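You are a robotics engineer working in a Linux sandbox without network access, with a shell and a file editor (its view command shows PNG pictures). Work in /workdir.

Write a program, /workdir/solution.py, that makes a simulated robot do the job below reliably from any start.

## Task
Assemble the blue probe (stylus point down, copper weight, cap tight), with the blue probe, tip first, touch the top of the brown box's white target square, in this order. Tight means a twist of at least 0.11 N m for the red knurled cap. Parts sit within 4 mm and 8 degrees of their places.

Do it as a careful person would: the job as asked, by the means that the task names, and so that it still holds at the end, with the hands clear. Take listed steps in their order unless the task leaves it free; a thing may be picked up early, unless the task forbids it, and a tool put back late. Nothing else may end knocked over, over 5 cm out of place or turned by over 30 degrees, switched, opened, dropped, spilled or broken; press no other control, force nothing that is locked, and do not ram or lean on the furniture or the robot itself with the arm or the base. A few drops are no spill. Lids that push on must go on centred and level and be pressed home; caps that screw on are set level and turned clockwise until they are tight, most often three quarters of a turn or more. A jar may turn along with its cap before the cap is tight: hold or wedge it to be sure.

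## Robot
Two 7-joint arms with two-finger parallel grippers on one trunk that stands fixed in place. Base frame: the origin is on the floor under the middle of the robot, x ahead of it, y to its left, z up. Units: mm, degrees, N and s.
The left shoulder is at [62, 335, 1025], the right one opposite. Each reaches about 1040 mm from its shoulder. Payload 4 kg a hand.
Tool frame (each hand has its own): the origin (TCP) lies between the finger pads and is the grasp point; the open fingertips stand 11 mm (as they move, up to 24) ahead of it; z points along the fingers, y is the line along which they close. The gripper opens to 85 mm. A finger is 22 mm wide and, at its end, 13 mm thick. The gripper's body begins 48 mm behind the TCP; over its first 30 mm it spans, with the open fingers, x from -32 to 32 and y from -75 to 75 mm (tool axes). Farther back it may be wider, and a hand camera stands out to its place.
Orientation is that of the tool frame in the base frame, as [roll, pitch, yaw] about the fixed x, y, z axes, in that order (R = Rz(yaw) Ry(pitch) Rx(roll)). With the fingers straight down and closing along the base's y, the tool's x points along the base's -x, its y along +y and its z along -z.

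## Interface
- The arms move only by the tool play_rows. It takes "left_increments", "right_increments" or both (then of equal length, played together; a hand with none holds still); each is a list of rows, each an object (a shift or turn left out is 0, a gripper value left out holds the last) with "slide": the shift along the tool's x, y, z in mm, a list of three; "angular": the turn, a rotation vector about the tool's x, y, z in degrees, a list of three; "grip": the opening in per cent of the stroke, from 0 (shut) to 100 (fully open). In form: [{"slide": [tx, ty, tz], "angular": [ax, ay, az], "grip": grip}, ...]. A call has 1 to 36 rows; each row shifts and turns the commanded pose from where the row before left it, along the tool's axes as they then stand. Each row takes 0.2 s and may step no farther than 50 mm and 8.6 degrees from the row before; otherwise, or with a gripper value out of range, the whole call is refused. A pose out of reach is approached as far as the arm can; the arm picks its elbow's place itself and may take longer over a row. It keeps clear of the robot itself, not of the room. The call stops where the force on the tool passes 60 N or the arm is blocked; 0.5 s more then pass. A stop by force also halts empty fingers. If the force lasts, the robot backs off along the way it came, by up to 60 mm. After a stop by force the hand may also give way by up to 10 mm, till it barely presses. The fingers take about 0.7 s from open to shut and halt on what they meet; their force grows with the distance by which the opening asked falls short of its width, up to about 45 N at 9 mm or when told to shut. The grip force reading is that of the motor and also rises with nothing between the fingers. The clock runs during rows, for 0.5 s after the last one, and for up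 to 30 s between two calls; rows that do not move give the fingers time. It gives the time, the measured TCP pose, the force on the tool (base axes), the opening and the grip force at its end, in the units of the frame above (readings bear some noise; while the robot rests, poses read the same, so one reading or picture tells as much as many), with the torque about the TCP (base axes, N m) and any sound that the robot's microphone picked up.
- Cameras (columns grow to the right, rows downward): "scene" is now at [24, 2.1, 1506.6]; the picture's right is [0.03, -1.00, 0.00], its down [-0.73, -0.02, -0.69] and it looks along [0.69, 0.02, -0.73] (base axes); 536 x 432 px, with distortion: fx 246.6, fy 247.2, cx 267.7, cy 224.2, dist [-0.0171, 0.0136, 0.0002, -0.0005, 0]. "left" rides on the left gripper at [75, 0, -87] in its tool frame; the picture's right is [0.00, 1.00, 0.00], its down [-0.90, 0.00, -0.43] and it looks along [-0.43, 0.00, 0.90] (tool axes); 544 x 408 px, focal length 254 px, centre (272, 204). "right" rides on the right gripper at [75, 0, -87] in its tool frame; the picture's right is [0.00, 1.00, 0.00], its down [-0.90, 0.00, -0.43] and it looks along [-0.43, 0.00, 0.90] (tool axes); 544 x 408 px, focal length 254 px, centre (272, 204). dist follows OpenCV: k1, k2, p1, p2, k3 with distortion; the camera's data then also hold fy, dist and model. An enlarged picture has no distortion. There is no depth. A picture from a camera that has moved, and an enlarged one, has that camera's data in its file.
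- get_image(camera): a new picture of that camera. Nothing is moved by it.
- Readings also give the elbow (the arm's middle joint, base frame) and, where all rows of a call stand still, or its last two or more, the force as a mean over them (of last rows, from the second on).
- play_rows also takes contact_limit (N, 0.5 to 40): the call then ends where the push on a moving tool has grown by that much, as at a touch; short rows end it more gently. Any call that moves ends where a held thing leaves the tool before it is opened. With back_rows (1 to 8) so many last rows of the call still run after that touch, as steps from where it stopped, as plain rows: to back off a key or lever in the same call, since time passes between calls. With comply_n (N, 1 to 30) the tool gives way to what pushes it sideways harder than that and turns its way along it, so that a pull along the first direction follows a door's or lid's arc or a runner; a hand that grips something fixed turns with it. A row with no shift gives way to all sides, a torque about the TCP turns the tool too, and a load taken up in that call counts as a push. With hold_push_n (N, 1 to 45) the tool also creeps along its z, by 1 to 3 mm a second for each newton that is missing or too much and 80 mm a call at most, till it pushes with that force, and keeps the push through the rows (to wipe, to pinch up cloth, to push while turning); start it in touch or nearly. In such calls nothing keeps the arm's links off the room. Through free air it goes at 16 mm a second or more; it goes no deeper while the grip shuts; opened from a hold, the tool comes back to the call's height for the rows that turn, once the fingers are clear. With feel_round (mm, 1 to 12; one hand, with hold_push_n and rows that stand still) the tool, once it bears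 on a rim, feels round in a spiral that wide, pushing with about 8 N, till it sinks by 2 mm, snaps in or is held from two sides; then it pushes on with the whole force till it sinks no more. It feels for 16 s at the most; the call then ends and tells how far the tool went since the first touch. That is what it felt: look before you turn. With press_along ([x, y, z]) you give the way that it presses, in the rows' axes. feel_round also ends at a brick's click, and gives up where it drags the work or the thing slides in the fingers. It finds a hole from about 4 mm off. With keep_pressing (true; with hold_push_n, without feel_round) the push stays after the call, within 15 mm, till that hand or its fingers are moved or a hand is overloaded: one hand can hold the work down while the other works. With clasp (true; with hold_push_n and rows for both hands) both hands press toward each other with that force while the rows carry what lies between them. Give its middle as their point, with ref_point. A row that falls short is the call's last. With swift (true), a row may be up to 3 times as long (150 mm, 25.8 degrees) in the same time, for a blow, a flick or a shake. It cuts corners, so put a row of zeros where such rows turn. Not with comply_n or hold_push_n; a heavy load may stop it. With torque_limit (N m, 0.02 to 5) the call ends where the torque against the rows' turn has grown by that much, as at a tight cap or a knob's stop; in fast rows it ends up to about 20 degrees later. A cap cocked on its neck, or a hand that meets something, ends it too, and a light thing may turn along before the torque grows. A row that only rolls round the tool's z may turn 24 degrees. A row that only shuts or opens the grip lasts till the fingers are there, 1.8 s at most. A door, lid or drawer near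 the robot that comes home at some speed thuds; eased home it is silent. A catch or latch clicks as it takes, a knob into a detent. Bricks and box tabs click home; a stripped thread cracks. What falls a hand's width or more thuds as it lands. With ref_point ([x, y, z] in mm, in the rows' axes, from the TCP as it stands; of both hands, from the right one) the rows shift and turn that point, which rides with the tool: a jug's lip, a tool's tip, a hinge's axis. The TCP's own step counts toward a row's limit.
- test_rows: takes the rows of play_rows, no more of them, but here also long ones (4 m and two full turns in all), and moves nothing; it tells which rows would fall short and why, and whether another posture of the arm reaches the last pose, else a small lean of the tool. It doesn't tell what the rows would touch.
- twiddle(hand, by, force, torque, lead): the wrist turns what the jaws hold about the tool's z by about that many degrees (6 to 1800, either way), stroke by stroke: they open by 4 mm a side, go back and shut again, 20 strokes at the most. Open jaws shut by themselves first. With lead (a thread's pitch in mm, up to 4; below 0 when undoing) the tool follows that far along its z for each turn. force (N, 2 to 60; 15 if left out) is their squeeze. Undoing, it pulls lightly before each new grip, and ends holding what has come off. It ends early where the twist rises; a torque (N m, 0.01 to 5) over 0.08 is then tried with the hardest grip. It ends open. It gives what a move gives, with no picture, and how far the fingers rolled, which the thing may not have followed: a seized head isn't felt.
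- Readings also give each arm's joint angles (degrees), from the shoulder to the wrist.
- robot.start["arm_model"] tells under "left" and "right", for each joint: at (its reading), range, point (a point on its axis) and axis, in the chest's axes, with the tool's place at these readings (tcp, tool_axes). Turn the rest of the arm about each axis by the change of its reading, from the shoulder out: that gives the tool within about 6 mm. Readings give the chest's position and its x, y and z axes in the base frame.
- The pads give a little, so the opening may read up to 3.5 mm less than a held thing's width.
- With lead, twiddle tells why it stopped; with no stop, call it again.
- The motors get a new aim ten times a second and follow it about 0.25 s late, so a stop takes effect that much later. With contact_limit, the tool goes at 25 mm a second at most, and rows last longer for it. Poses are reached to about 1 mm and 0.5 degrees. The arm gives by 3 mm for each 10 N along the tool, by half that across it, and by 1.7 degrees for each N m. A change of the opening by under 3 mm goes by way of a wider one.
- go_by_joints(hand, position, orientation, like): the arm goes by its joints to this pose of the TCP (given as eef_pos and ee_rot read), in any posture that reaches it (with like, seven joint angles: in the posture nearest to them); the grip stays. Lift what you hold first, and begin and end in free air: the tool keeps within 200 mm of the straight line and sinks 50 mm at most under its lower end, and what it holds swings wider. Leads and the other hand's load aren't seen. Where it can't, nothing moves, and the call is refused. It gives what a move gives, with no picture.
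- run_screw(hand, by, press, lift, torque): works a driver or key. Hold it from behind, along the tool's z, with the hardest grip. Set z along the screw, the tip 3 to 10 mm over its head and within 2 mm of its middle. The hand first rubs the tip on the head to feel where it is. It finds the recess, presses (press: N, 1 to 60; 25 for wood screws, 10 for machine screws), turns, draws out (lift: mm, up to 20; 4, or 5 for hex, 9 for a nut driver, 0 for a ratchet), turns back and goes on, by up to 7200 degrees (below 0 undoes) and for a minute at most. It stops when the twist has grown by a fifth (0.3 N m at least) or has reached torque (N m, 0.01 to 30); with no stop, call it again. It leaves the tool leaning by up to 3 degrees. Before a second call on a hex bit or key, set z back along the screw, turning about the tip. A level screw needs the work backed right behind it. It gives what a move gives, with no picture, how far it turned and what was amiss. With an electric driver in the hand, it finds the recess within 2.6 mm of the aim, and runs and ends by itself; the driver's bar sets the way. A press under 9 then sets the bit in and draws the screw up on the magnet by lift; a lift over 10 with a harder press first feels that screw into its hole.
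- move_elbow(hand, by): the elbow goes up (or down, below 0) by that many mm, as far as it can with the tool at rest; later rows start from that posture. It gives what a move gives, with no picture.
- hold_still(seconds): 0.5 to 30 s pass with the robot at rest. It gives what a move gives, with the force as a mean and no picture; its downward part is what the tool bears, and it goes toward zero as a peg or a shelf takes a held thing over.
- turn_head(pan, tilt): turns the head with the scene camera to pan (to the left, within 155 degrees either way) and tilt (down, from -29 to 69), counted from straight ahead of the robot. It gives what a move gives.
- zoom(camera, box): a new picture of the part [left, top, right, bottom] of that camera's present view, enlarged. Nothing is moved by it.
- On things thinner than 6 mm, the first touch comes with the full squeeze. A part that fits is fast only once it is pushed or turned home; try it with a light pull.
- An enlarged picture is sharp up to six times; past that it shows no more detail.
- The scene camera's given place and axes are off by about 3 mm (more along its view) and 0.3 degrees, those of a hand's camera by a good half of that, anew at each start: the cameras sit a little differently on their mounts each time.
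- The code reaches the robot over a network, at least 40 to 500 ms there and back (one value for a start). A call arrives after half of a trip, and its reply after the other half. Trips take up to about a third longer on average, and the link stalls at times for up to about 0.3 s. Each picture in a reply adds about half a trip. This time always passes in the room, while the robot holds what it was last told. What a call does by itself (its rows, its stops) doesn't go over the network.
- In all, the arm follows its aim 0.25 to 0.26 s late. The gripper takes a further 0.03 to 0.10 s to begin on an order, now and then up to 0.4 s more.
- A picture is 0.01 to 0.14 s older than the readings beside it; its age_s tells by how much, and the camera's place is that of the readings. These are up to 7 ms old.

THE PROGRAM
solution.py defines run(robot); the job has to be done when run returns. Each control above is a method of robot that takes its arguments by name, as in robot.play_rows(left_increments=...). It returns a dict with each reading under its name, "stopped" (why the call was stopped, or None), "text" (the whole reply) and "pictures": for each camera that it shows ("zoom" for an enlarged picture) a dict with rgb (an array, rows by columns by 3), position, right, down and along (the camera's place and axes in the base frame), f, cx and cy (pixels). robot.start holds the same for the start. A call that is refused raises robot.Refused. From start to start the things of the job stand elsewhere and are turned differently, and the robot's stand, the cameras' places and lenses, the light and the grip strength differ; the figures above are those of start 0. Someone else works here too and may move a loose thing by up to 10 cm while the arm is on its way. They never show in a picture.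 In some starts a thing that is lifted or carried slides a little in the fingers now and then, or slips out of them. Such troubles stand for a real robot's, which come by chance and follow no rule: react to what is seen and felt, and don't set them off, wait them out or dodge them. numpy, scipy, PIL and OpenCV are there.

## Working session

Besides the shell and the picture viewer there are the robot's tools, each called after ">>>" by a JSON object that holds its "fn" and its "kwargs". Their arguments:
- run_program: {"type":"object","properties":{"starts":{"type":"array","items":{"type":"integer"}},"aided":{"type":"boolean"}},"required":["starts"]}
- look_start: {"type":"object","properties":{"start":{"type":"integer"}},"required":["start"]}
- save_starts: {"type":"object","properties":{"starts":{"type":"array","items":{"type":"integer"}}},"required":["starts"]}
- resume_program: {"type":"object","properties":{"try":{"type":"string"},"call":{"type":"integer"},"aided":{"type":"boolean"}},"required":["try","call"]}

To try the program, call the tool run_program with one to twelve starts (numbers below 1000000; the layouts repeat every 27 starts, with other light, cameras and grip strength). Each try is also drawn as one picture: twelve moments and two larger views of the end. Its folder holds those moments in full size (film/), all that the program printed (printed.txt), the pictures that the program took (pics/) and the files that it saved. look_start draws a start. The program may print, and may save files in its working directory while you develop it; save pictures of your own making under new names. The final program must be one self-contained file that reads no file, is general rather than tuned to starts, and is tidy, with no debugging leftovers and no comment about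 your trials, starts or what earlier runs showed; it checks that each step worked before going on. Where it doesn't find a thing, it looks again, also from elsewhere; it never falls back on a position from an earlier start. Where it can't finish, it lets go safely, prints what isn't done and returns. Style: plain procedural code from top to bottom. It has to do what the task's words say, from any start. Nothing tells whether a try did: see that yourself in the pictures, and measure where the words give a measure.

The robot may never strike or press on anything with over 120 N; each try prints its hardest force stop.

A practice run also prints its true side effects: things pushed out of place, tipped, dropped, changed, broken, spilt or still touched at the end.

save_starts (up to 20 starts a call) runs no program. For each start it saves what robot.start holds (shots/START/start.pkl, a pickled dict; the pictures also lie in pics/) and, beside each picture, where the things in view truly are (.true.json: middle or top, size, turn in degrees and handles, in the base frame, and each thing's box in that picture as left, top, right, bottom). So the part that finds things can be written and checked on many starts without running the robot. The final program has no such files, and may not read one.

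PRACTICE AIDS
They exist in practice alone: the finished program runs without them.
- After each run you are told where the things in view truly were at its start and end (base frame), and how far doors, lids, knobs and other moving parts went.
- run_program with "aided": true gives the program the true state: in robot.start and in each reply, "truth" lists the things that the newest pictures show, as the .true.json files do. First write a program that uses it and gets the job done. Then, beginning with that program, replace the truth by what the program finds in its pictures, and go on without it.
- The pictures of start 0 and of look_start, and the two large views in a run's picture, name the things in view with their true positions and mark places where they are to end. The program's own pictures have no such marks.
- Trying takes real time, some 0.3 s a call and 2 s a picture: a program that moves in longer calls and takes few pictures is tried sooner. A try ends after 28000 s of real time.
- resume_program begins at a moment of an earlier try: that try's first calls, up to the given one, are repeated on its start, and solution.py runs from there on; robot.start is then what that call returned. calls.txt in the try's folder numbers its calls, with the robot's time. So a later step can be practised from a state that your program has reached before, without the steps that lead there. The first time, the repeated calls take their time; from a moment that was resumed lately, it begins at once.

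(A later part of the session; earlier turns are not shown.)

```bash
cd /workdir; cat src/c_motion.py src/d_look.py
```

```text
# ---------------------------------------------------------------- moving the arms

SIDE = dict(left=1, right=-1)
SHOULDERS = dict(left=(62, 335, 1025), right=(62, -335, 1025))
READINGS = {}           # the newest readings
AIM = {}                # per hand: the commanded pose, from which rows count
HELD = {}               # per hand: the thing in its fingers, in tool axes
WORLD = {}              # the things as last seen, and the table's height


class Setback(Exception):
    """A step did not work out."""


def attempt(robot, step, *arguments):
    try:
        step(robot, *arguments)
    except (Setback, robot.Refused) as setback:
        print('Setback:', setback)
        return False
    return True


def frame(heading, tilt):
    """Tool axes: the camera toward the heading, the fingers raised toward it from straight down."""
    return tilted(heading, -tilt) @ np.diag([1.0, -1.0, -1.0])


def tool_pose(hand):
    return (np.array(READINGS[hand + '_eef_pos'], float),
            Rotation.from_euler('xyz', READINGS[hand + '_ee_rot'], degrees=True).as_matrix())


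def gap(hand):
    return READINGS[hand + '_finger_gap']


def other(hand):
    return 'left' if hand == 'right' else 'right'


def finger_reach(opening):
    return 23.5 - 12.5 * (max(opening, 0) / 85) ** 2.3


def hand_blocks(opening):
    """The hand as blocks in tool axes: both fingers with their links, then the body."""
    y = opening / 2
    finger = [((-11, y, -15), (11, y + 13, finger_reach(opening))),
              ((-18, y, -80), (18, y + 30, -15)), ((-14, 40, -95), (14, 75, -35))]
    mirrored = [((a[0], -b[1], a[2]), (b[0], -a[1], b[2])) for a, b in finger]
    return finger + mirrored + [((-20, -42, -105), (20, 42, -48)), ((-55, -18, -122), (100, 20, -85)),
                                ((-44, -44, -350), (44, 44, -105)), ((35, -45, -168), (78, 45, -140))]


def from_shoulder(hand, p, R):
    """The way from the shoulder to the wrist."""
    return p - 310 * R[:, 2] - SHOULDERS[hand]


def posture(hand, p, R):
    """How strained the arm is at a pose, and its joint angles there with the elbow up."""
    upper, fore, side = 420, 314, SIDE[hand]
    way = from_shoulder(hand, p, R)
    span = np.linalg.norm(way)
    if not 255 < span < 728:
        return np.inf, None
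    bearing = np.degrees(np.arctan2(way[1], way[0]))
    shoulder = 90 - np.degrees(np.arcsin(way[2] / span) + np.arccos((upper ** 2 + span ** 2 - fore ** 2) / (2 * upper * span)))
    elbow = 180 - np.degrees(np.arccos((upper ** 2 + fore ** 2 - span ** 2) / (2 * upper * fore)))
    wrist = tilted(bearing, shoulder + elbow).T @ R @ np.diag([-1, -1, 1])
    roll, bend, spin = np.degrees([np.arctan2(wrist[1, 2], wrist[0, 2]), np.arccos(np.clip(wrist[2, 2], -1, 1)),
                                   np.arctan2(wrist[2, 1], -wrist[2, 0])])
    if abs(roll) > 90:
        roll, bend, spin = roll % 360 - 180, -bend, spin % 360 - 180
    strain = ((max(span - 660, 0) / 35) ** 2 + (max(380 - span, 0) / 60) ** 2 + (max(-side * bearing - 30, 0) / 25) ** 2
              + (roll / 70) ** 2 + (bend / 105) ** 12 + (max(25 - abs(bend), 0) / 15) ** 2 + (spin / 130) ** 6)
    return strain, [float(a) for a in (-side * bearing, shoulder, 0, elbow, side * roll, bend, side * spin)]


def eased(hand, p, R, pivot):
    """The pose, leant about the pivot just as far as it takes to be well within reach."""
    way = from_shoulder(hand, p, R)
    axis = unit(np.cross(p - SHOULDERS[hand], UP)) * np.sign(np.linalg.norm(way) - 500)
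    for angle in range(0, 61, 3):
        lean = turn(axis * angle)
        pose = pivot + lean @ (p - pivot), lean @ R
        if 320 < np.linalg.norm(from_shoulder(hand, *pose)) < 695:
            break
    return pose


def rows_to(hand, p, R, step):
    p0, R0 = AIM[hand]
    swing = turn_between(R0, R)
    count = int(max(np.linalg.norm(p - p0) / step, np.linalg.norm(swing) / 6)) + 1
    return [dict(slide=((p - p0) @ R0 @ turn(swing * i / count) / count).tolist(), angular=(swing / count).tolist())
            for i in range(count)]


def play(robot, hand, rows, **options):
    READINGS.update(robot.play_rows(**{hand + '_increments': rows}, **options))
    return READINGS['stopped']


def slide(robot, hand, p, R=None, step=30, **options):
    """A straight move. Returns True if the tool got there, False if it was stopped."""
    p0, R0 = AIM[hand]
    R = R0 if R is None else R
    rows = rows_to(hand, p, R, step)
    for first in range(0, len(rows), 36):
        if play(robot, hand, rows[first:first + 36], **options) or 'out of reach' in READINGS['text']:
            here, axes = tool_pose(hand)
            way = unit(p - p0)
            on_line = p0 + way * ((here - p0) @ way)
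            AIM[hand] = (on_line if np.linalg.norm(on_line - here) < 4 else here), (R if np.allclose(R, R0) else axes)
            return False
    AIM[hand] = p, R
    return True


def shift(robot, hand, by, **options):
    return slide(robot, hand, AIM[hand][0] + by, **options)


def grip(robot, hand, opening):
    play(robot, hand, [dict(grip=min(opening / 0.85, 100))])


def wait(robot):
    READINGS.update(robot.hold_still(seconds=0.5))


def press_down(robot, hand, force):
    """Bear straight down with this force for a second."""
    R = AIM[hand][1]
    play(robot, hand, [dict(slide=[0, 0, 0])] * 5, hold_push_n=force, press_along=(-UP @ R).tolist())
    AIM[hand] = tool_pose(hand)[0], R


def clear_height(hand, R):
    """The tool's height from which on the hand and its load pass over everything."""
    points = [block_corners(*block) for block in hand_blocks(0)]
    if hand in HELD:
        points.append(HELD[hand]['p'] + HELD[hand]['R'][:, 2] * lower_end(HELD[hand]))
    return WORLD['table'] + 150 - (np.vstack(points) @ R[2]).min()


def lower_end(part):
    return part['shape']['rounds'][0][0]


def above(hand, p, R, extra=0):
    over = np.array([p[0], p[1], max(p[2], clear_height(hand, R) + extra)])
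    return eased(hand, over, R, over)


def glide(robot, hand, p, R, **options):
    if np.allclose(AIM[hand][0], p) and np.allclose(AIM[hand][1], R):
        return
    if not slide(robot, hand, p, R, **options):
        raise Setback(f'the {hand} hand was stopped: {READINGS["stopped"] or "out of reach"}')


def rise(robot, hand, extra=0):
    p, R = AIM[hand]
    if p[2] < clear_height(hand, R) + extra - 3:
        glide(robot, hand, *above(hand, p, R, extra))


def facing(hand, point, tilt=0):
    """Tool axes with the camera on the side away from the shoulder."""
    x, y, _ = point - SHOULDERS[hand]
    return frame(np.degrees(np.arctan2(y, x)), tilt)


def hop(robot, hand, p, R):
    """Go by the joints. Returns False if the arm finds no way."""
    like = posture(hand, p, R)[1]
    if like is None:
        raise Setback(f'the {hand} hand cannot reach there')
    orientation = Rotation.from_matrix(R).as_euler('xyz', degrees=True)
    try:
        READINGS.update(robot.go_by_joints(hand=hand, position=p.tolist(), orientation=orientation.tolist(), like=like))
    except robot.Refused:
        return False
    AIM[hand] = tool_pose(hand) if READINGS['stopped'] else (p, R)
    if READINGS['stopped']:
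        raise Setback(f'the {hand} arm was stopped: {READINGS["stopped"]}')
    return True


def jump(robot, hand, p, R):
    """Go to a far pose; if there is no direct way, with the fingers straight down in between."""
    middle = (AIM[hand][0] + p) / 2
    if not hop(robot, hand, p, R):
        for pose in (above(hand, middle, facing(hand, middle), 60), (p, R)):
            if not hop(robot, hand, *pose):
                glide(robot, hand, *pose)


def has_straight_way(robot, hand, p, R):
    """Whether the arm gets to a pose in a straight line, with no joint having to flip or unwind."""
    (p0, R0), rows = AIM[hand], rows_to(hand, p, R, 30)
    angles = [posture(hand, p0 + share * (p - p0), R0 @ turn(share * turn_between(R0, R)))[1]
              for share in np.linspace(0, 1, 25)]
    return (None not in angles and len(rows) <= 36 and np.abs(np.diff(angles, axis=0)).max() < 60
            and np.abs(np.subtract(angles[-1], READINGS[hand + '_joint angles'])).max() < 110
            and 'would fall short' not in robot.test_rows(**{hand + '_increments': rows})['text'])


def go_over(robot, hand, p, R):
    """Up, across, and down to the clear height above a pose."""
    rise(robot, hand)
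    goal = above(hand, p, R)
    if not has_straight_way(robot, hand, *goal):
        rise(robot, hand, 60)
        jump(robot, hand, *above(hand, p, R, 60))
    glide(robot, hand, *goal)


def park(robot, hand):
    """High up at the side, out of the head camera's way."""
    p = np.array([274, 588 * SIDE[hand], 1150.0])
    if np.linalg.norm(AIM[hand][0] - p) > 5:
        rise(robot, hand, 60)
        jump(robot, hand, p, frame(50 * SIDE[hand], 0))


def settle(robot, hand, p):
    """Trim the tool's place till it stands over p."""
    for _ in range(4):
        miss = (p - tool_pose(hand)[0]) * [1, 1, 0]
        if np.linalg.norm(miss) < 0.7:
            return
        shift(robot, hand, 0.7 * miss)


# ---------------------------------------------------------------- looking

CAMERAS = {}            # per camera: its wide view (for a hand: in tool axes), mounting error and gains
SURE = 0.45             # the likeness from which on a thing counts as seen
CELL, FIELD = 2.0, 500  # the mesh of maps of the table, and how far they reach round the stand


def camera_data(picture):
    return dict(rgb=picture['rgb'], f=picture['f'], centre=np.array([picture['cx'], picture['cy']]) - 0.5,
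                position=np.array(picture['position'], float),
                axes=np.column_stack([picture['right'], picture['down'], picture['along']]))


def corrected(pic, error):
    return dict(pic, position=pic['position'] + pic['axes'] @ error[:3], axes=pic['axes'] @ turn(error[3:]))


def begin(robot):
    for store in (READINGS, AIM, HELD, WORLD, CAMERAS):
        store.clear()
    READINGS.update(robot.start)
    WORLD.update(table=800.0, trying=[], failed=[])
    for camera, picture in robot.start['pictures'].items():
        CAMERAS[camera] = dict(camera_data(picture), error=np.zeros(6), gains=white_balance(picture['rgb']))
    for hand in SIDE:
        p, R = AIM[hand] = tool_pose(hand)
        CAMERAS[hand].update(position=(CAMERAS[hand]['position'] - p) @ R, axes=R.T @ CAMERAS[hand]['axes'])


def paint_over(mask, pixels, value):
    hull = cv2.convexHull(np.clip(pixels, -9000, 9000).astype(np.int32))
    cv2.fillConvexPoly(mask, hull, value)
    cv2.polylines(mask, [hull], True, value, 9)


def blot_out(pic, hand, distance):
    """Mark as hidden what lies behind those parts of a hand that are nearer than this."""
    p, R = tool_pose(hand)
    for block in hand_blocks(gap(hand))[:7]:
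        corners = p + block_corners(*block) @ R.T
        if np.linalg.norm(corners.mean(axis=0) - pic['position']) < distance:
            paint_over(pic['free'], project(pic, corners), 0)


def hand_view(hand, p, R):
    """A hand camera's wide view with the tool at this pose."""
    view = CAMERAS[hand]
    return dict(view, position=p + R @ view['position'], axes=R @ view['axes'])


def off_centre(pic, points):
    """How far toward the border points lie in a picture: 0 in its middle, 1 at its edge."""
    return np.abs(project(pic, points) / middle_of(pic) - 1).max(axis=-1)


def photograph(robot, camera, point, width, hide_hand=True):
    """An enlarged picture that spans this many mm round a point."""
    view = CAMERAS[camera]
    if camera in SIDE:
        wait(robot)
        view = hand_view(camera, *tool_pose(camera))
    elif off_centre(view, point) > 0.8:
        x, y, z = point - view['position']
        pan, tilt = np.degrees([np.arctan2(y, x), np.arctan2(-z, np.hypot(x, y))])
        robot.turn_head(pan=float(pan), tilt=float(min(tilt, 68)))
        view.update(camera_data(robot.get_image(camera=camera)['pictures'][camera]))
    size = 2 * middle_of(view)
    span = size * np.clip(width * view['f'] / np.linalg.norm(point - view['position']) / size[0], 1 / 6, 1)
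    corner = np.clip(project(view, point) - span / 2, 0, size - span)
    reply = robot.zoom(camera=camera, box=[int(round(v)) for v in (*corner, *(corner + span))])
    pic = camera_data(reply['pictures']['zoom'])
    if camera in SIDE:
        pic.update(position=view['position'], axes=view['axes'])
    pic = corrected(pic, view['error'])
    pic.update(rgb=np.clip(pic['rgb'] * view['gains'], 0, 255).astype(np.uint8),
               free=np.ones(pic['rgb'].shape[:2], np.float32), maps={})
    if camera in SIDE and hide_hand:
        blot_out(pic, camera, np.inf)
    return pic


def view_pose(hand, point, spin, tilt=0):
    """A pose from which the hand's camera sees the point; spins give views from different sides."""
    R = facing(hand, point, tilt) @ turn(UP * spin)
    p, R = eased(hand, point - R[:, 2] * max(clear_height(hand, R) - point[2], 70), R, point)
    return p - R[:, 2] * max(clear_height(hand, R) - p[2], 0) / -R[2, 2], R


def nearer_hand(point):
    return min(SIDE, key=lambda hand: posture(hand, *view_pose(hand, point, 0))[0] - 1e-3 * SIDE[hand] * point[1])


def look_from_above(robot, hand, point, width, spin=0, tilt=0):
    park(robot, other(hand))
    if gap(hand) < 80:
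        rise(robot, hand)
        grip(robot, hand, 85)
    go_over(robot, hand, *view_pose(hand, point, spin, tilt))
    return photograph(robot, hand, point, width)


def survey(robot, point, width=540):
    for hand in SIDE:
        park(robot, hand)
    return photograph(robot, 'scene', point, width)


def round_about(point, radius, count):
    return [point + turn(UP * 360 * i / count) @ [radius, 0, 0] for i in range(count)]


def pictures_near(robot, point, by_hand):
    """Pictures to search in: first of the point itself, then from elsewhere and further out."""
    point = np.array([point[0], point[1], WORLD['table'] + 30])
    yield survey(robot, point)
    if by_hand:
        yield look_from_above(robot, nearer_hand(point), point + 90 * UP, 330)
    for place in round_about(point, 300, 8):
        yield survey(robot, place)
    if by_hand:
        for place in round_about(WORLD['stand']['p'], 150, 6):
            yield look_from_above(robot, nearer_hand(place), place + 30 * UP, 330)


def matches_in(pic, name):
    """What looks like the named thing in a picture, the best first."""
    for rests in ways_to_rest(name, WORLD['table']):
        for thing in search(pic, rests):
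            if thing['score'] > SURE and in_place(name, thing):
                yield thing


def in_place(name, thing):
    """The square has to lie on the box, a stuck part to be at the barrel's mouth, the rest near the stand."""
    if name == 'square':
        return within(BOX, (thing['p'] - 10 * UP - WORLD['box']['p']) @ WORLD['box']['R'], 8)
    if name.startswith('stuck'):
        return np.linalg.norm(thing['p'] - WORLD['stand']['p'] - UP * (MOUTH + 12)) < 10
    return name == 'stand' or np.linalg.norm(thing['p'] - WORLD['stand']['p']) < 450


def last_place(name):
    """Where a thing was last seen; failing that, what it belongs to, or the middle of the head camera's view."""
    for known in (name, 'box' if name == 'square' else 'stand'):
        if known in WORLD:
            return WORLD[known]['p']
    return point_at(CAMERAS['scene'], middle_of(CAMERAS['scene']), WORLD['table'])


def spot(robot, name):
    """Find a large thing with the head camera."""
    for pic in pictures_near(robot, last_place(name), False):
        thing = refine(WORLD[name], [pic], WORLD[name]['spread']) if name in WORLD else None
        if thing is None or thing['score'] < 0.6:
            thing = next(matches_in(pic, name), None)
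        if thing:
            WORLD[name] = thing
            return thing
    raise Setback(f'the {name} is nowhere to be seen')


def look_around(robot):
    """Find the box anew, and take in the whole table round the stand."""
    spot(robot, 'box')
    WORLD['overview'] = survey(robot, WORLD['stand']['p'] - 60 * UP, 800)
    WORLD.setdefault('first overview', WORLD['overview'])


def ground(height=0):
    """The points of a map of the table round the stand, at this height above it."""
    steps = np.arange(-FIELD, FIELD, CELL)
    x, y = np.meshgrid(WORLD['stand']['p'][0] + steps, WORLD['stand']['p'][1] + steps)
    return np.dstack([x, y, np.full(x.shape, WORLD['table'] + height)])


def changed_places():
    """The places at which the table looks different from how it looked at first."""
    points = ground(25)
    before, now = (sample(cv2.blur(np.dstack([pic['rgb'], pic['free']]), (3, 3)), project(pic, points))
                   for pic in (WORLD['first overview'], WORLD['overview']))
    changed = (np.abs(now - before).max(axis=2) > 30) & (now[..., 3] * before[..., 3] > 0.99)
    count, labels = cv2.connectedComponents(cv2.dilate(changed.astype(np.uint8), np.ones((7, 7))))
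    patches = [points[changed & (labels == label)] for label in range(1, count)]
    return [patch.mean(axis=0) for patch in patches if len(patch) > 12]


def leaning_start(guess, first, second):
    """Of the poses that look like the guess in the first picture, the one that suits the second best."""
    sight = guess['p'] - first['position']
    places = guess['p'] + np.outer(WORLD['table'] + np.arange(5, 135, 1.5) - guess['p'][2], sight / sight[2])
    views = [prepared(pic, guess['shape']['grain'] * 1.3, np.linalg.norm(sight)) for pic in (first, second)]
    starts = []
    for swing in range(-120, 121, 4):
        swung = dict(guess, R=turn(unit(np.cross(sight, guess['R'][:, 2])) * swing) @ guess['R'])
        merit = sum(likeness(view, swung, places) for view in views)
        starts.append(dict(swung, p=places[merit.argmax()], merit=merit.max()))
    return max(starts, key=lambda start: start['merit'])


def triangulate(guess, first, second):
    """A thing found in the first picture, fitted to both; the first alone leaves its height open.
    Heights at which it would rest on the table, the rack or the box are favoured."""
    sight, sway = guess['p'] - first['position'], guess['spread'][3:]

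    def fit(start, spread, bonus):
        thing = refine(start, [first, second], spread)
        return dict(thing, merit=thing['score'] + bonus - (thing['p'][2] < WORLD['table'] + 4))

    def raised(by):
        return dict(guess, p=guess['p'] + sight * by / sight[2])

    fits = [fit(raised(by), (5, 5, 2) + sway, 0) for by in (0, -5, 5, -12, 12, -30, 30, -60, 60)]
    if guess['spread'][2] < 1:
        fits += [fit(raised(by), (5, 5, 0.2) + sway, 0.1) for by in (0, -30, 30, -60, 60)]
    if 'rounds' in guess['shape']:
        fits.append(fit(leaning_start(guess, first, second), (5, 5, 5, 8, 8, 8), -0.03))
    return max(fits, key=lambda thing: thing['merit'])


def inspect(robot, name, point):
    """The exact pose of a thing near this point, seen from two sides, or None if it isn't there."""
    guess, first = None, None
    for spin in (-45, 45, -45, 120, -120):
        pic = look_from_above(robot, nearer_hand(point), point, 150 if first else 220, spin)
        thing = first and triangulate(guess, first, pic)
        if thing and thing['score'] > SURE * 0.8 and in_place(name, thing):
            return dict(thing, views=[first, pic])
        found = next(matches_in(pic, name), None)
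        if found:
            guess, point, first = found, found['p'], pic if off_centre(pic, found['p']) < 0.7 else None
        elif spin > 0 and not guess:
            break
    return None


def places_to_look(robot, name):
    """For a thing that was seen before: its last place and those that have changed. Then whatever looks like it."""
    last = last_place(name)
    if name in WORLD:
        places = sorted(changed_places(), key=lambda place: np.linalg.norm(place - last))
        yield from places[:1] + [last] + places[1:8]
    for pic in pictures_near(robot, last, True):
        for guess in matches_in(pic, name):
            yield guess['p']


def locate(robot, name):
    """Search for a small thing and measure where it is."""
    tried = []
    for place in places_to_look(robot, name):
        if all(np.linalg.norm(place - earlier) > 30 for earlier in tried):
            tried.append(place)
            thing = inspect(robot, name, place)
            if thing:
                WORLD[name] = thing
                return thing
    raise Setback(f'the {name} is nowhere to be seen')


def calibrate(robot):
    """Measure the probe in its stand with both hands, and with that how the cameras sit."""
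    scene = CAMERAS['scene']
    guess = spot(robot, 'stand')
    shots = [(hand, look_from_above(robot, hand, guess['p'], 160, spin, tilt))
             for hand in SIDE for spin, tilt in ((-75, 0), (0, 40), (75, 0))]
    rough = [next(matches_in(pic, 'stand'), guess) for _, pic in shots]
    start = np.median([thing['p'] for thing in rough], axis=0)

    def arrange(x):
        errors = dict(zip(SIDE, (x[3:9], x[9:])))
        return [(corrected(pic, errors[hand]), dict(guess, p=start + x[:3])) for hand, pic in shots]

    x = adjust(arrange, (9, 9, 1.5) + (2.5, 2.5, 2.5, 0.2, 0.2, 0.2) * 2, (6, 4, 3, 2, 1.5, 1, 1))
    if np.median([judge(*pair) for pair in arrange(x)]) < SURE:
        del WORLD['stand']
        raise Setback('the probe does not show clearly to the hands')
    stand = WORLD['stand'] = dict(guess, p=start + x[:3])
    WORLD['table'] = stand['p'][2] - 88
    CAMERAS['left']['error'] += x[3:9]
    CAMERAS['right']['error'] += x[9:]
    scene['error'][:3] += (stand['p'] - guess['p']) @ scene['axes']
```

```bash
cd /workdir; cat src/e_handle.py
```

```text
# ---------------------------------------------------------------- choosing poses

# Per part: its width, how far down its axis the pads reach, how far ahead of the TCP its axis passes,
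# the angles between fingers and axis at which it can be fitted, and the length and force of its fit.
GRIPS = dict(stylus=dict(shape=STYLUS, width=14, down_to=-3, ahead=17.5, angles=range(20, 101, 10), entry=11, force=4),
             weight=dict(shape=WEIGHT, width=14, down_to=-2, ahead=17.5, angles=range(20, 101, 10), entry=11, force=4),
             cap=dict(shape=CAP, width=31, down_to=-5, ahead=12, angles=range(0, 101, 10), entry=6.5, force=4),
             probe=dict(shape=CLOSED_PROBE, width=26, down_to=-9, ahead=12, angles=[85], entry=19, force=12))


def dark_table(pic):
    rgb = cv2.blur(pic['rgb'], (3, 3)).astype(np.float32)
    brightness = rgb.max(axis=2)
    dark = (brightness < 1.9 * np.percentile(brightness, 20)) & (rgb.min(axis=2) > 0.55 * brightness - 5)
    return cv2.morphologyEx(dark.astype(np.float32), cv2.MORPH_CLOSE, np.ones((5, 5)))


def uncluttered(pic):
    """The pixels that show the dark table, or the brown floor and box."""
    brown = cv2.blur(colour_maps(pic['rgb'])['brown'], (9, 9)) > 0.3
    return np.maximum(dark_table(pic), cv2.morphologyEx(brown.astype(np.float32), cv2.MORPH_OPEN, np.ones((45, 45))))


def map_heights(target=None):
    """Height maps of what the hands must miss, each with a price for every point that dips in."""
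    table, stand, box = WORLD['table'], WORLD['stand']['p'], WORLD['box']
    radius = np.linalg.norm((ground() - stand)[..., :2], axis=-1)
    known = np.select([radius < 16, radius < 20, within(BOX, (ground(30) - box['p']) @ box['R'])],
                      [60 if WORLD.get('stand_empty') else 113, 60, 66])

    # Whatever else stands out from the table is taken to be as tall as the pictures allow.
    levels, overview = np.arange(4, 37, 8), WORLD['overview']
    bare, clutter = dark_table(overview), 1 - uncluttered(overview)
    solid = np.array([sample(clutter, project(overview, ground(h))) > 0.5 for h in levels])
    if target:
        paint_over(bare, edges_in(overview, target)[1], 1)
        for pic in target['views']:
            empty = uncluttered(pic) * pic['free']
            paint_over(empty, edges_in(pic, target)[1], 1)
            solid &= [sample(empty, project(pic, ground(h))) < 0.5 for h in levels]
    bare = sample(bare, project(overview, ground())) > 0.5
    WORLD['room'] = cv2.distanceTransform(bare.astype(np.uint8), cv2.DIST_L2, 3) * CELL
    unknown = (solid * levels[:, None, None]).max(axis=0)

    def widened(heights, mm):
        kernel = cv2.getStructuringElement(cv2.MORPH_ELLIPSE, (2 * int(mm / CELL) + 1,) * 2)
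        heights = cv2.dilate(heights.astype(np.float32), kernel)
        heights += mm * (heights > 0)
        if target and 34 < target['p'][2] - table < 80:     # what it rests on is not in the way
            support = 30 if target['p'][2] - table < 64 else 60
            heights[(heights > support) & (heights < support + 22)] = support
        return table + heights

    WORLD['heights'] = [(widened(known, 4), 3.0), (widened(known, 14), 0.02),
                        (widened(unknown, 2), 0.8), (widened(unknown, 6), 0.2), (widened(unknown, 10), 0.02)]


def hand_points(opening):
    points = []
    for low, high in hand_blocks(opening):
        mesh = 7 if high[2] > 0 else 14
        grid = np.meshgrid(*(np.linspace(a, b, int((b - a) / mesh) + 2) for a, b in zip(low, high)))
        points.append(np.column_stack([g.ravel() for g in grid]))
    return np.vstack(points)


def cells_under(points):
    cells = (points - WORLD['stand']['p'] + FIELD)[..., 1::-1] / CELL + 0.5
    return tuple(np.clip(cells, 0, 2 * FIELD / CELL - 1).astype(int).T)


def crowding(points):
    cells = cells_under(points)
    return sum(price * np.sum(points[:, 2] < heights[cells]) for heights, price in WORLD['heights'])


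def lack_of_room(place):
    return max(70 - WORLD['room'][cells_under(place)], 0) / 4


def effort(hand, p, R, points):
    """How awkward a pose is for the arm, how crowded it is there, and whether it has failed before."""
    strain = posture(hand, p, R)[0]
    if strain < np.inf:
        strain += crowding(p + points @ R.T)
        strain += sum(4 for h, q, Q in WORLD['failed'] if h == hand and np.linalg.norm(p - q) < 15 and np.trace(R.T @ Q) > 2.8)
    return strain


def upright_at(hand, goal, offset, angle, points):
    """The easiest pose that holds a part upright at the goal: (effort, p, R)."""
    poses = [(goal - R @ offset, R) for R in (frame(heading, angle) for heading in range(0, 360, 10))]
    return min(((effort(hand, p, R, points), p, R) for p, R in poses), key=lambda option: option[0])


def grip_offset(name, angle, ahead):
    """Where a part's origin lies in tool axes when it is gripped at this angle."""
    c, s = np.cos(np.radians(angle)), np.sin(np.radians(angle))
    pad_end = (finger_reach(GRIPS[name]['width']) - 4 - ahead) * c + 7 * s + 4
    return UP * ahead - np.array([s, 0, -c]) * (GRIPS[name]['down_to'] + pad_end)


def openings(width):
    """The usual and a narrow opening for a part, with the hand's points and a price for each."""
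    return [(width + spare, hand_points(width + spare), price) for spare, price in ((18, 0), (8, 2))]


def bite_above(radius, R):
    """How far the fingertips may pass a lying part's axis and stay above what it rests on."""
    room = radius - 1.5 - 7 * abs(R[2, 0]) - (radius + 18) * abs(R[2, 1])
    return (room - 4) / -R[2, 2] + 4


def grasps(name, thing, angle):
    """The poses that grip a part at this angle, and how far the fingertips pass its axis in each."""
    width, axis = GRIPS[name]['width'], thing['R'][:, 2]
    upright = abs(axis[2]) > 0.95
    for x, y, z in [UP] if upright else [axis, -axis] if name == 'weight' else [axis]:
        for spin in range(0, 360, 10):
            R = tilted(np.degrees(np.arctan2(y, x)), np.degrees(np.arccos(z))) @ frame(spin, angle)
            if upright or R[2, 2] < -0.6:
                bite = min(finger_reach(width) - GRIPS[name]['ahead'], np.inf if upright else bite_above(width / 2, R))
                yield thing['p'] - R @ grip_offset(name, angle, finger_reach(width) - bite), R, bite


def plan_grasp(name, thing, goal, angles):
    """The easiest way to take a part such that it can go upright to the goal, if there is one:
    (the effort of the taking alone, hand, p, R, opening)."""
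    options, choices = [], openings(GRIPS[name]['width'])
    for hand in SIDE:
        for angle in angles:
            later = upright_at(hand, goal, grip_offset(name, angle, GRIPS[name]['ahead']), angle, choices[0][1])[0]
            for p, R, bite in grasps(name, thing, angle):
                for opening, points, price in choices:
                    now = price + effort(hand, p, R, points) + max(5.5 - bite, 0) ** 3
                    options.append((now + later + (angle / 45) ** 2, now, hand, p, R, opening))
    return min(options, key=lambda option: option[0], default=[np.inf] * 2)[1:]


def plan_shift(name, thing):
    """The easiest way to take a lying part at all, across it anywhere or by its ends; as plan_grasp."""
    radius, axis = GRIPS[name]['width'] / 2, thing['R'][:, 2]
    heading = np.degrees(np.arctan2(axis[1], axis[0]))
    holds = [(thing['p'] + axis * along, heading, 2 * radius) for along in dict(weight=(-10, 0, 10), probe=(-24, -12, 0)).get(name, [0])]
    if name in ('weight', 'cap'):
        holds += [(thing['p'] + np.cross(axis, UP) * aside, heading + 90, -2 * lower_end(thing)) for aside in (-6, 0, 6)]
    options = []
    for middle, heading, width in holds:
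        for opening, points, price in openings(width):
            for R in (frame(heading + flip, tilt) for flip in (0, 180) for tilt in range(-30, 51, 10)):
                p = middle - R[:, 2] * (finger_reach(width) - min(bite_above(radius, R), 10))
                options += [(price + effort(hand, p, R, points), hand, p, R, opening) for hand in SIDE]
    return min(options, key=lambda option: option[0])


def plan_push(thing):
    """The easiest way to push a lying part into the open with shut fingers: (effort, hand, p, R, way)."""
    body = thing['p'] + edges_in(thing['views'][0], thing)[0] @ thing['R'].T
    points, options = hand_points(0), []
    for heading, aside, length in product(range(0, 360, 15), (-8, 0, 8), (45, 90)):
        ahead, left, _ = tilted(heading, 0).T
        behind = (thing['p'] + left * aside - ahead * back - UP * 4 for back in range(20, 61, 2))
        start = next((place for place in behind if np.linalg.norm((body - place)[:, :2], axis=1).min() > 20), None)
        if start is None:
            continue
        way = ahead * length
        outlook = crowding(thing['p'] + np.outer(np.linspace(0.2, 1, 10), way)) + lack_of_room(thing['p'] + way)
        for hand, spin, tilt in product(SIDE, range(0, 360, 90), (-20, 0, 20)):
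            R = frame(heading + spin, tilt)
            p = start - R[:, 2] * finger_reach(0) + UP * 8 * abs(R[2, 0])
            cost = max(effort(hand, p + way * share, R, points) for share in (0, 0.5, 1))
            options.append((cost + outlook + abs(aside) / 8, hand, p, R, way))
    return min(options, key=lambda option: option[0], default=[np.inf])


# ---------------------------------------------------------------- taking and placing

def in_tool_axes(hand, thing):
    p, R = tool_pose(hand)
    return dict(thing, p=(thing['p'] - p) @ R, R=R.T @ thing['R'])


def held_thing(hand):
    p, R = tool_pose(hand)
    return dict(HELD[hand], p=p + R @ HELD[hand]['p'], R=R @ HELD[hand]['R'])


def held_angle(hand):
    x, _, z = HELD[hand]['R'][:, 2]
    return np.degrees(np.arctan2(x, -z))


def still_held(hand):
    return hand in HELD and gap(hand) > HELD[hand]['width'] - 4


def insist_held(hand):
    if not still_held(hand):
        raise Setback(f'the {HELD[hand]["name"]} has left the fingers')


def approach(robot, hand, p, R):
    """Go over a pose to work at, and note it, so that it can be shunned if the work fails."""
    WORLD['trying'] = [(hand, p, R)]
    go_over(robot, hand, p, R)


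def lower_to(robot, hand, p, R):
    """Go down to a pose, giving up at a touch on the way."""
    if not slide(robot, hand, p, R, step=5, contact_limit=5):
        if np.linalg.norm(tool_pose(hand)[0] - p) > 3:
            raise Setback(f'the {hand} hand was stopped on its way down')
        shift(robot, hand, UP)


def close_on(robot, hand, name):
    grip(robot, hand, 0)
    if not any(size - 4 < gap(hand) < size + 2.5 for size in (GRIPS[name]['width'], -2 * lower_end(GRIPS[name]))):
        raise Setback(f'the fingers did not close on the {name}')


def take(robot, name, thing, hand, p, R, opening):
    """Grip a part at the planned pose, after a last look at it, and lift it."""
    park(robot, other(hand))
    approach(robot, hand, p, R)
    grip(robot, hand, max(opening, 32))
    lower_to(robot, hand, p + UP * 30, R)
    now = refine(thing, [photograph(robot, hand, thing['p'], 110)], (2, 2, 0.3, 1, 1, 2))
    if now['score'] < SURE * 0.7 or np.linalg.norm(now['p'] - thing['p']) > 4:
        raise Setback(f'the {name} is no longer where it was')
    if opening < 32:
        grip(robot, hand, opening)
    p = p + now['p'] - thing['p']
    lower_to(robot, hand, p, R)
    settle(robot, hand, p)
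    close_on(robot, hand, name)

    # The closing fingers centre the part and square it to their pads.
    held = in_tool_axes(hand, now)
    x, y, z = held['R'][:, 2] * (np.sign(held['R'][0, 2]) if name == 'weight' else 1)
    axes = held['R'] if abs(y) > 0.7 else turn([0, np.degrees(np.arctan2(x, z)), 0])
    HELD[hand] = dict(name=name, shape=GRIPS[name]['shape'], p=held['p'] * [1, 0, 1], R=axes,
                      width=gap(hand), opening=opening, came_from=(now['p'], R @ axes))
    glide(robot, hand, AIM[hand][0] + UP * (20 - lower_end(HELD[hand]) / 2), R, step=8)


def lay_down(robot, hand, R):
    """Lay the held part on its side where the table has room, with the tool turned to R."""
    points, here = hand_points(HELD[hand]['opening']), AIM[hand][0]
    options = []
    for place in ground(HELD[hand]['width'] / 2)[::12, ::12][WORLD['room'][::12, ::12] > 25]:
        p = place - R @ HELD[hand]['p']
        cost = effort(hand, p + UP * 3, R, points) + lack_of_room(place) + np.linalg.norm(p - here) / 100
        options.append((cost, place, p))
    if not options:
        raise Setback('there is no room on the table')
    _, place, p = min(options, key=lambda option: option[0])
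    approach(robot, hand, p, R)
    lower_to(robot, hand, p + UP * 15, R)
    slide(robot, hand, p - UP * 3, step=2, contact_limit=3)
    WORLD[HELD[hand]['name']] = dict(p=place)
    let_go(robot, hand)


def push(robot, hand, p, R, way):
    park(robot, other(hand))
    approach(robot, hand, p, R)
    grip(robot, hand, 0)
    lower_to(robot, hand, p, R)
    shift(robot, hand, way, step=4, contact_limit=4)
    shift(robot, hand, -5 * unit(way))


def pick_up(robot, name, thing, goal):
    """Take a part that has been located and is to go to the goal. Returns the hand that holds it.
    If it rests so that it can't be taken for that, it is only pushed or laid down better for the next try."""
    map_heights(thing)
    axis = thing['R'][:, 2]
    capsized, lying = name == 'cap' and axis[2] < -0.95, abs(axis[2]) <= 0.95
    cost, *grasp = plan_grasp(name, thing, goal, [50] if capsized else GRIPS[name]['angles'])
    shift_cost, *shift_grasp = plan_shift(name, thing) if lying else [np.inf]
    push_cost, *pushing = plan_push(thing) if lying and min(cost, shift_cost) > 15 else [np.inf]
    if push_cost + 5 < min(cost, shift_cost, 100):
        push(robot, *pushing)
        raise Setback(f'the {name} had to be pushed into the open')
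    if min(cost, shift_cost) > 100:
        raise Setback(f'no hand can get at the {name}')
    awkward = shift_cost + 4 < cost
    hand, p, R, opening = shift_grasp if awkward else grasp
    take(robot, name, thing, hand, p, R, opening)
    if capsized or awkward:
        lay_down(robot, hand, R @ turn([0, -85 * capsized, 0]))
        raise Setback(f'the {name} had to be laid down for a new grip')
    return hand


def side_view_pose(hand):
    """The best pose from which the free hand can see the part in this one: (effort, p, R).
    A slide or swing between the pads shows best along the line on which they close."""
    looker, thing, (p, R) = other(hand), held_thing(hand), tool_pose(hand)
    own_sight = unit(thing['p'] - hand_view(hand, p, R)['position'])
    holder, points = dict(blocks=[(*block, None) for block in hand_blocks(gap(hand))]), hand_points(85)
    free_side = unit(np.cross(UP, from_shoulder(hand, p, R))) * SIDE[looker]
    options = []
    for axes in (frame(heading, tilt) for heading in range(0, 360, 10) for tilt in (55, 70, 85)):
        q, Q = above(looker, thing['p'] - axes @ [40, 0, 170], axes)
        view = hand_view(looker, q, Q)
        sight = unit(thing['p'] - view['position'])
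        edges = thing['p'] + edges_in(view, thing)[0] @ thing['R'].T
        lines = edges[:, None] + (view['position'] - edges)[:, None] * np.linspace(0.01, 0.7, 30)[:, None]
        hidden = within(holder, (lines - p) @ R).any(axis=1) | (off_centre(view, edges) > 0.9)
        crowded = within(holder, (q + points @ Q.T - p) @ R, 40).any() or from_shoulder(hand, q, Q) @ free_side < 150
        blindness = 9 * hidden.mean() + 3 * (sight @ own_sight) ** 2 + 5 * (1 - abs(sight @ R[:, 1]))
        options.append((posture(looker, q, Q)[0] + blindness + 100 * crowded, q, Q))
    return min(options, key=lambda option: option[0])


def likely_slides(thing, pics, plane):
    """The three likeliest poses of a held part that has slid and swung in the pads' plane."""
    shifts = np.array([[x, 0, z] for x in range(-10, 11) for z in range(-14, 15)]) @ plane.T
    views = [prepared(pic, thing['shape']['grain'] * coarseness, np.linalg.norm(thing['p'] - pic['position']))
             for pic, coarseness in zip(pics, (0.8, 1.6))]
    guesses = []
    for swing in range(-30, 31, 2):
        swung = dict(thing, R=turn(plane[:, 1] * swing) @ thing['R'])
        merit = np.mean([likeness(view, swung, thing['p'] + shifts) for view in views], axis=0)
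        merit -= doubt(shifts, swing)
        guesses.append(dict(swung, p=thing['p'] + shifts[merit.argmax()], merit=merit.max()))
    return sorted(guesses, key=lambda guess: -guess['merit'])[:3]


def doubt(shift, swing):
    """How much better the pictures must fit before such a change of grip is believed."""
    return 0.01 * np.hypot(np.linalg.norm(shift, axis=-1), swing / 2)


def fit_in_fingers(thing, pics, across):
    """A held part fitted to the picture of its own hand and to those from the side, which may be a little off."""
    plane = np.column_stack([np.cross(across, thing['R'][:, 2]), across, thing['R'][:, 2]])

    def fit(start, give, sway, bonus):
        def arrange(x):
            moved = dict(start, p=start['p'] + plane @ x[:3], R=turn(plane @ x[3:6]) @ start['R'])
            return [(pics[0], moved)] + [(corrected(pic, np.append(x[6:], np.zeros(4))), moved) for pic in pics[1:]]

        spread = np.array([give, 0.3, give, 1, sway, 0.1, 1.2, 1.2])
        x = adjust(arrange, spread, np.array([3, 2, 1.5, 1, 1]) * thing['shape']['grain'])
        scores, moved = [judge(*pair) for pair in arrange(x)], arrange(x)[0][1]
        change = doubt(moved['p'] - thing['p'], np.linalg.norm(turn_between(moved['R'], thing['R'])))
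        return dict(moved, score=max(scores), merit=np.mean(scores) + bonus - change - 0.005 * np.sum((x / spread) ** 2))

    fits = [fit(thing, 0.35, 0.7, 0.04)] + [fit(guess, 2, 3, 0) for guess in likely_slides(thing, pics, plane)]
    return max(fits, key=lambda fit: fit['merit'])


def check_grip(robot, hand):
    """Make sure that the part is still in the fingers, and measure with both cameras how it sits."""
    looker, thing, from_side = other(hand), held_thing(hand), []
    middle = thing['p'] + thing['R'][:, 2] * lower_end(thing) / 4
    width = 50 - 1.3 * lower_end(thing)
    cost, p, R = side_view_pose(hand)
    if cost < 100 and attempt(robot, go_over, looker, p, R):
        from_side = [photograph(robot, looker, middle, width, hide_hand=False)]
        blot_out(from_side[0], hand, np.linalg.norm(thing['p'] - from_side[0]['position']))
    own = photograph(robot, hand, middle, width, hide_hand=False)
    park(robot, looker)
    insist_held(hand)
    fit = fit_in_fingers(held_thing(hand), [own] + from_side, tool_pose(hand)[1][:, 1])
    if fit['score'] > SURE * 0.7:
        HELD[hand] = in_tool_axes(hand, fit)


def pose_for(hand, place, axes):
    """The tool's pose that brings the held part to this place, with these axes."""
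    R = axes @ HELD[hand]['R'].T
    return place - R @ HELD[hand]['p'], R


def upright_pose(hand, goal):
    """The tool's pose that holds the part upright at the goal, from the side that suits the arm best."""
    R = upright_at(hand, goal, HELD[hand]['p'], held_angle(hand), hand_points(HELD[hand]['opening']))[2]
    return pose_for(hand, goal, R @ turn([0, 180 - held_angle(hand), 0]))


def hover(robot, hand, p, R):
    """Carry the held part till it hangs clear above a pose."""
    approach(robot, hand, p, R)
    glide(robot, hand, p + UP * (15 - lower_end(HELD[hand])), R, step=10)
    insist_held(hand)


def bring_over(robot, hand, goal):
    """Carry the held part upright over the goal. Returns the tool's place for the goal."""
    approach(robot, hand, *upright_pose(hand, goal))
    check_grip(robot, hand)
    p, R = upright_pose(hand, goal)
    hover(robot, hand, p, R)
    return p


def goes_in(robot, hand, place):
    """Lower the held part once, down to the tool's place or till it bears on a rim."""
    name = HELD[hand]['name']
    entry, force = GRIPS[name]['entry'], GRIPS[name]['force']
    slide(robot, hand, place + UP * (entry + 3), step=5, contact_limit=4)
    insist_held(hand)
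    if tool_pose(hand)[0][2] > place[2] + entry + 9:
        raise Setback(f'the {name} was stopped above its place')
    settle(robot, hand, place)
    shift(robot, hand, UP * (place[2] - 2 - AIM[hand][0][2]), step=1.5, contact_limit=force)
    insist_held(hand)
    return tool_pose(hand)[0][2] < place[2] + min(entry / 2, 4)


def fit_into(robot, hand, goal):
    """Bring the held part to the goal; where it bears on a rim, measure anew and try round about.
    Returns False, with the part on the rim above the goal, if it goes in nowhere."""
    for radius, count in ((0, 1), (1.7, 6), (3, 8)):
        p = bring_over(robot, hand, goal)
        if any(goes_in(robot, hand, place) for place in [p] + round_about(p, radius, count)):
            return True
    return goes_in(robot, hand, p)


def let_go(robot, hand):
    grip(robot, hand, HELD[hand]['opening'] if still_held(hand) else gap(hand) + 8)
    HELD.pop(hand, None)
    wait(robot)
    glide(robot, hand, AIM[hand][0] + UP * 35, AIM[hand][1], step=10)


def put_back(robot, hand):
    """Return the held part to where it was taken."""
    rise(robot, hand)
    check_grip(robot, hand)
    p, R = pose_for(hand, *HELD[hand]['came_from'])
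    hover(robot, hand, p, R)
    slide(robot, hand, p, step=4, contact_limit=4)
    let_go(robot, hand)


def clear_away(robot, hand):
    """Empty the hand without dropping anything, and park it."""
    if still_held(hand):
        slide(robot, hand, np.append(AIM[hand][0][:2], WORLD['table']), step=5, contact_limit=4)
    elif hand in HELD:
        WORLD[HELD.pop(hand)['name']] = dict(p=np.append(tool_pose(hand)[0][:2], WORLD['table'] + 25))
    if hand in HELD or (READINGS[hand + '_finger_force'] > 8 and gap(hand) > 3):
        let_go(robot, hand)
    park(robot, hand)
```

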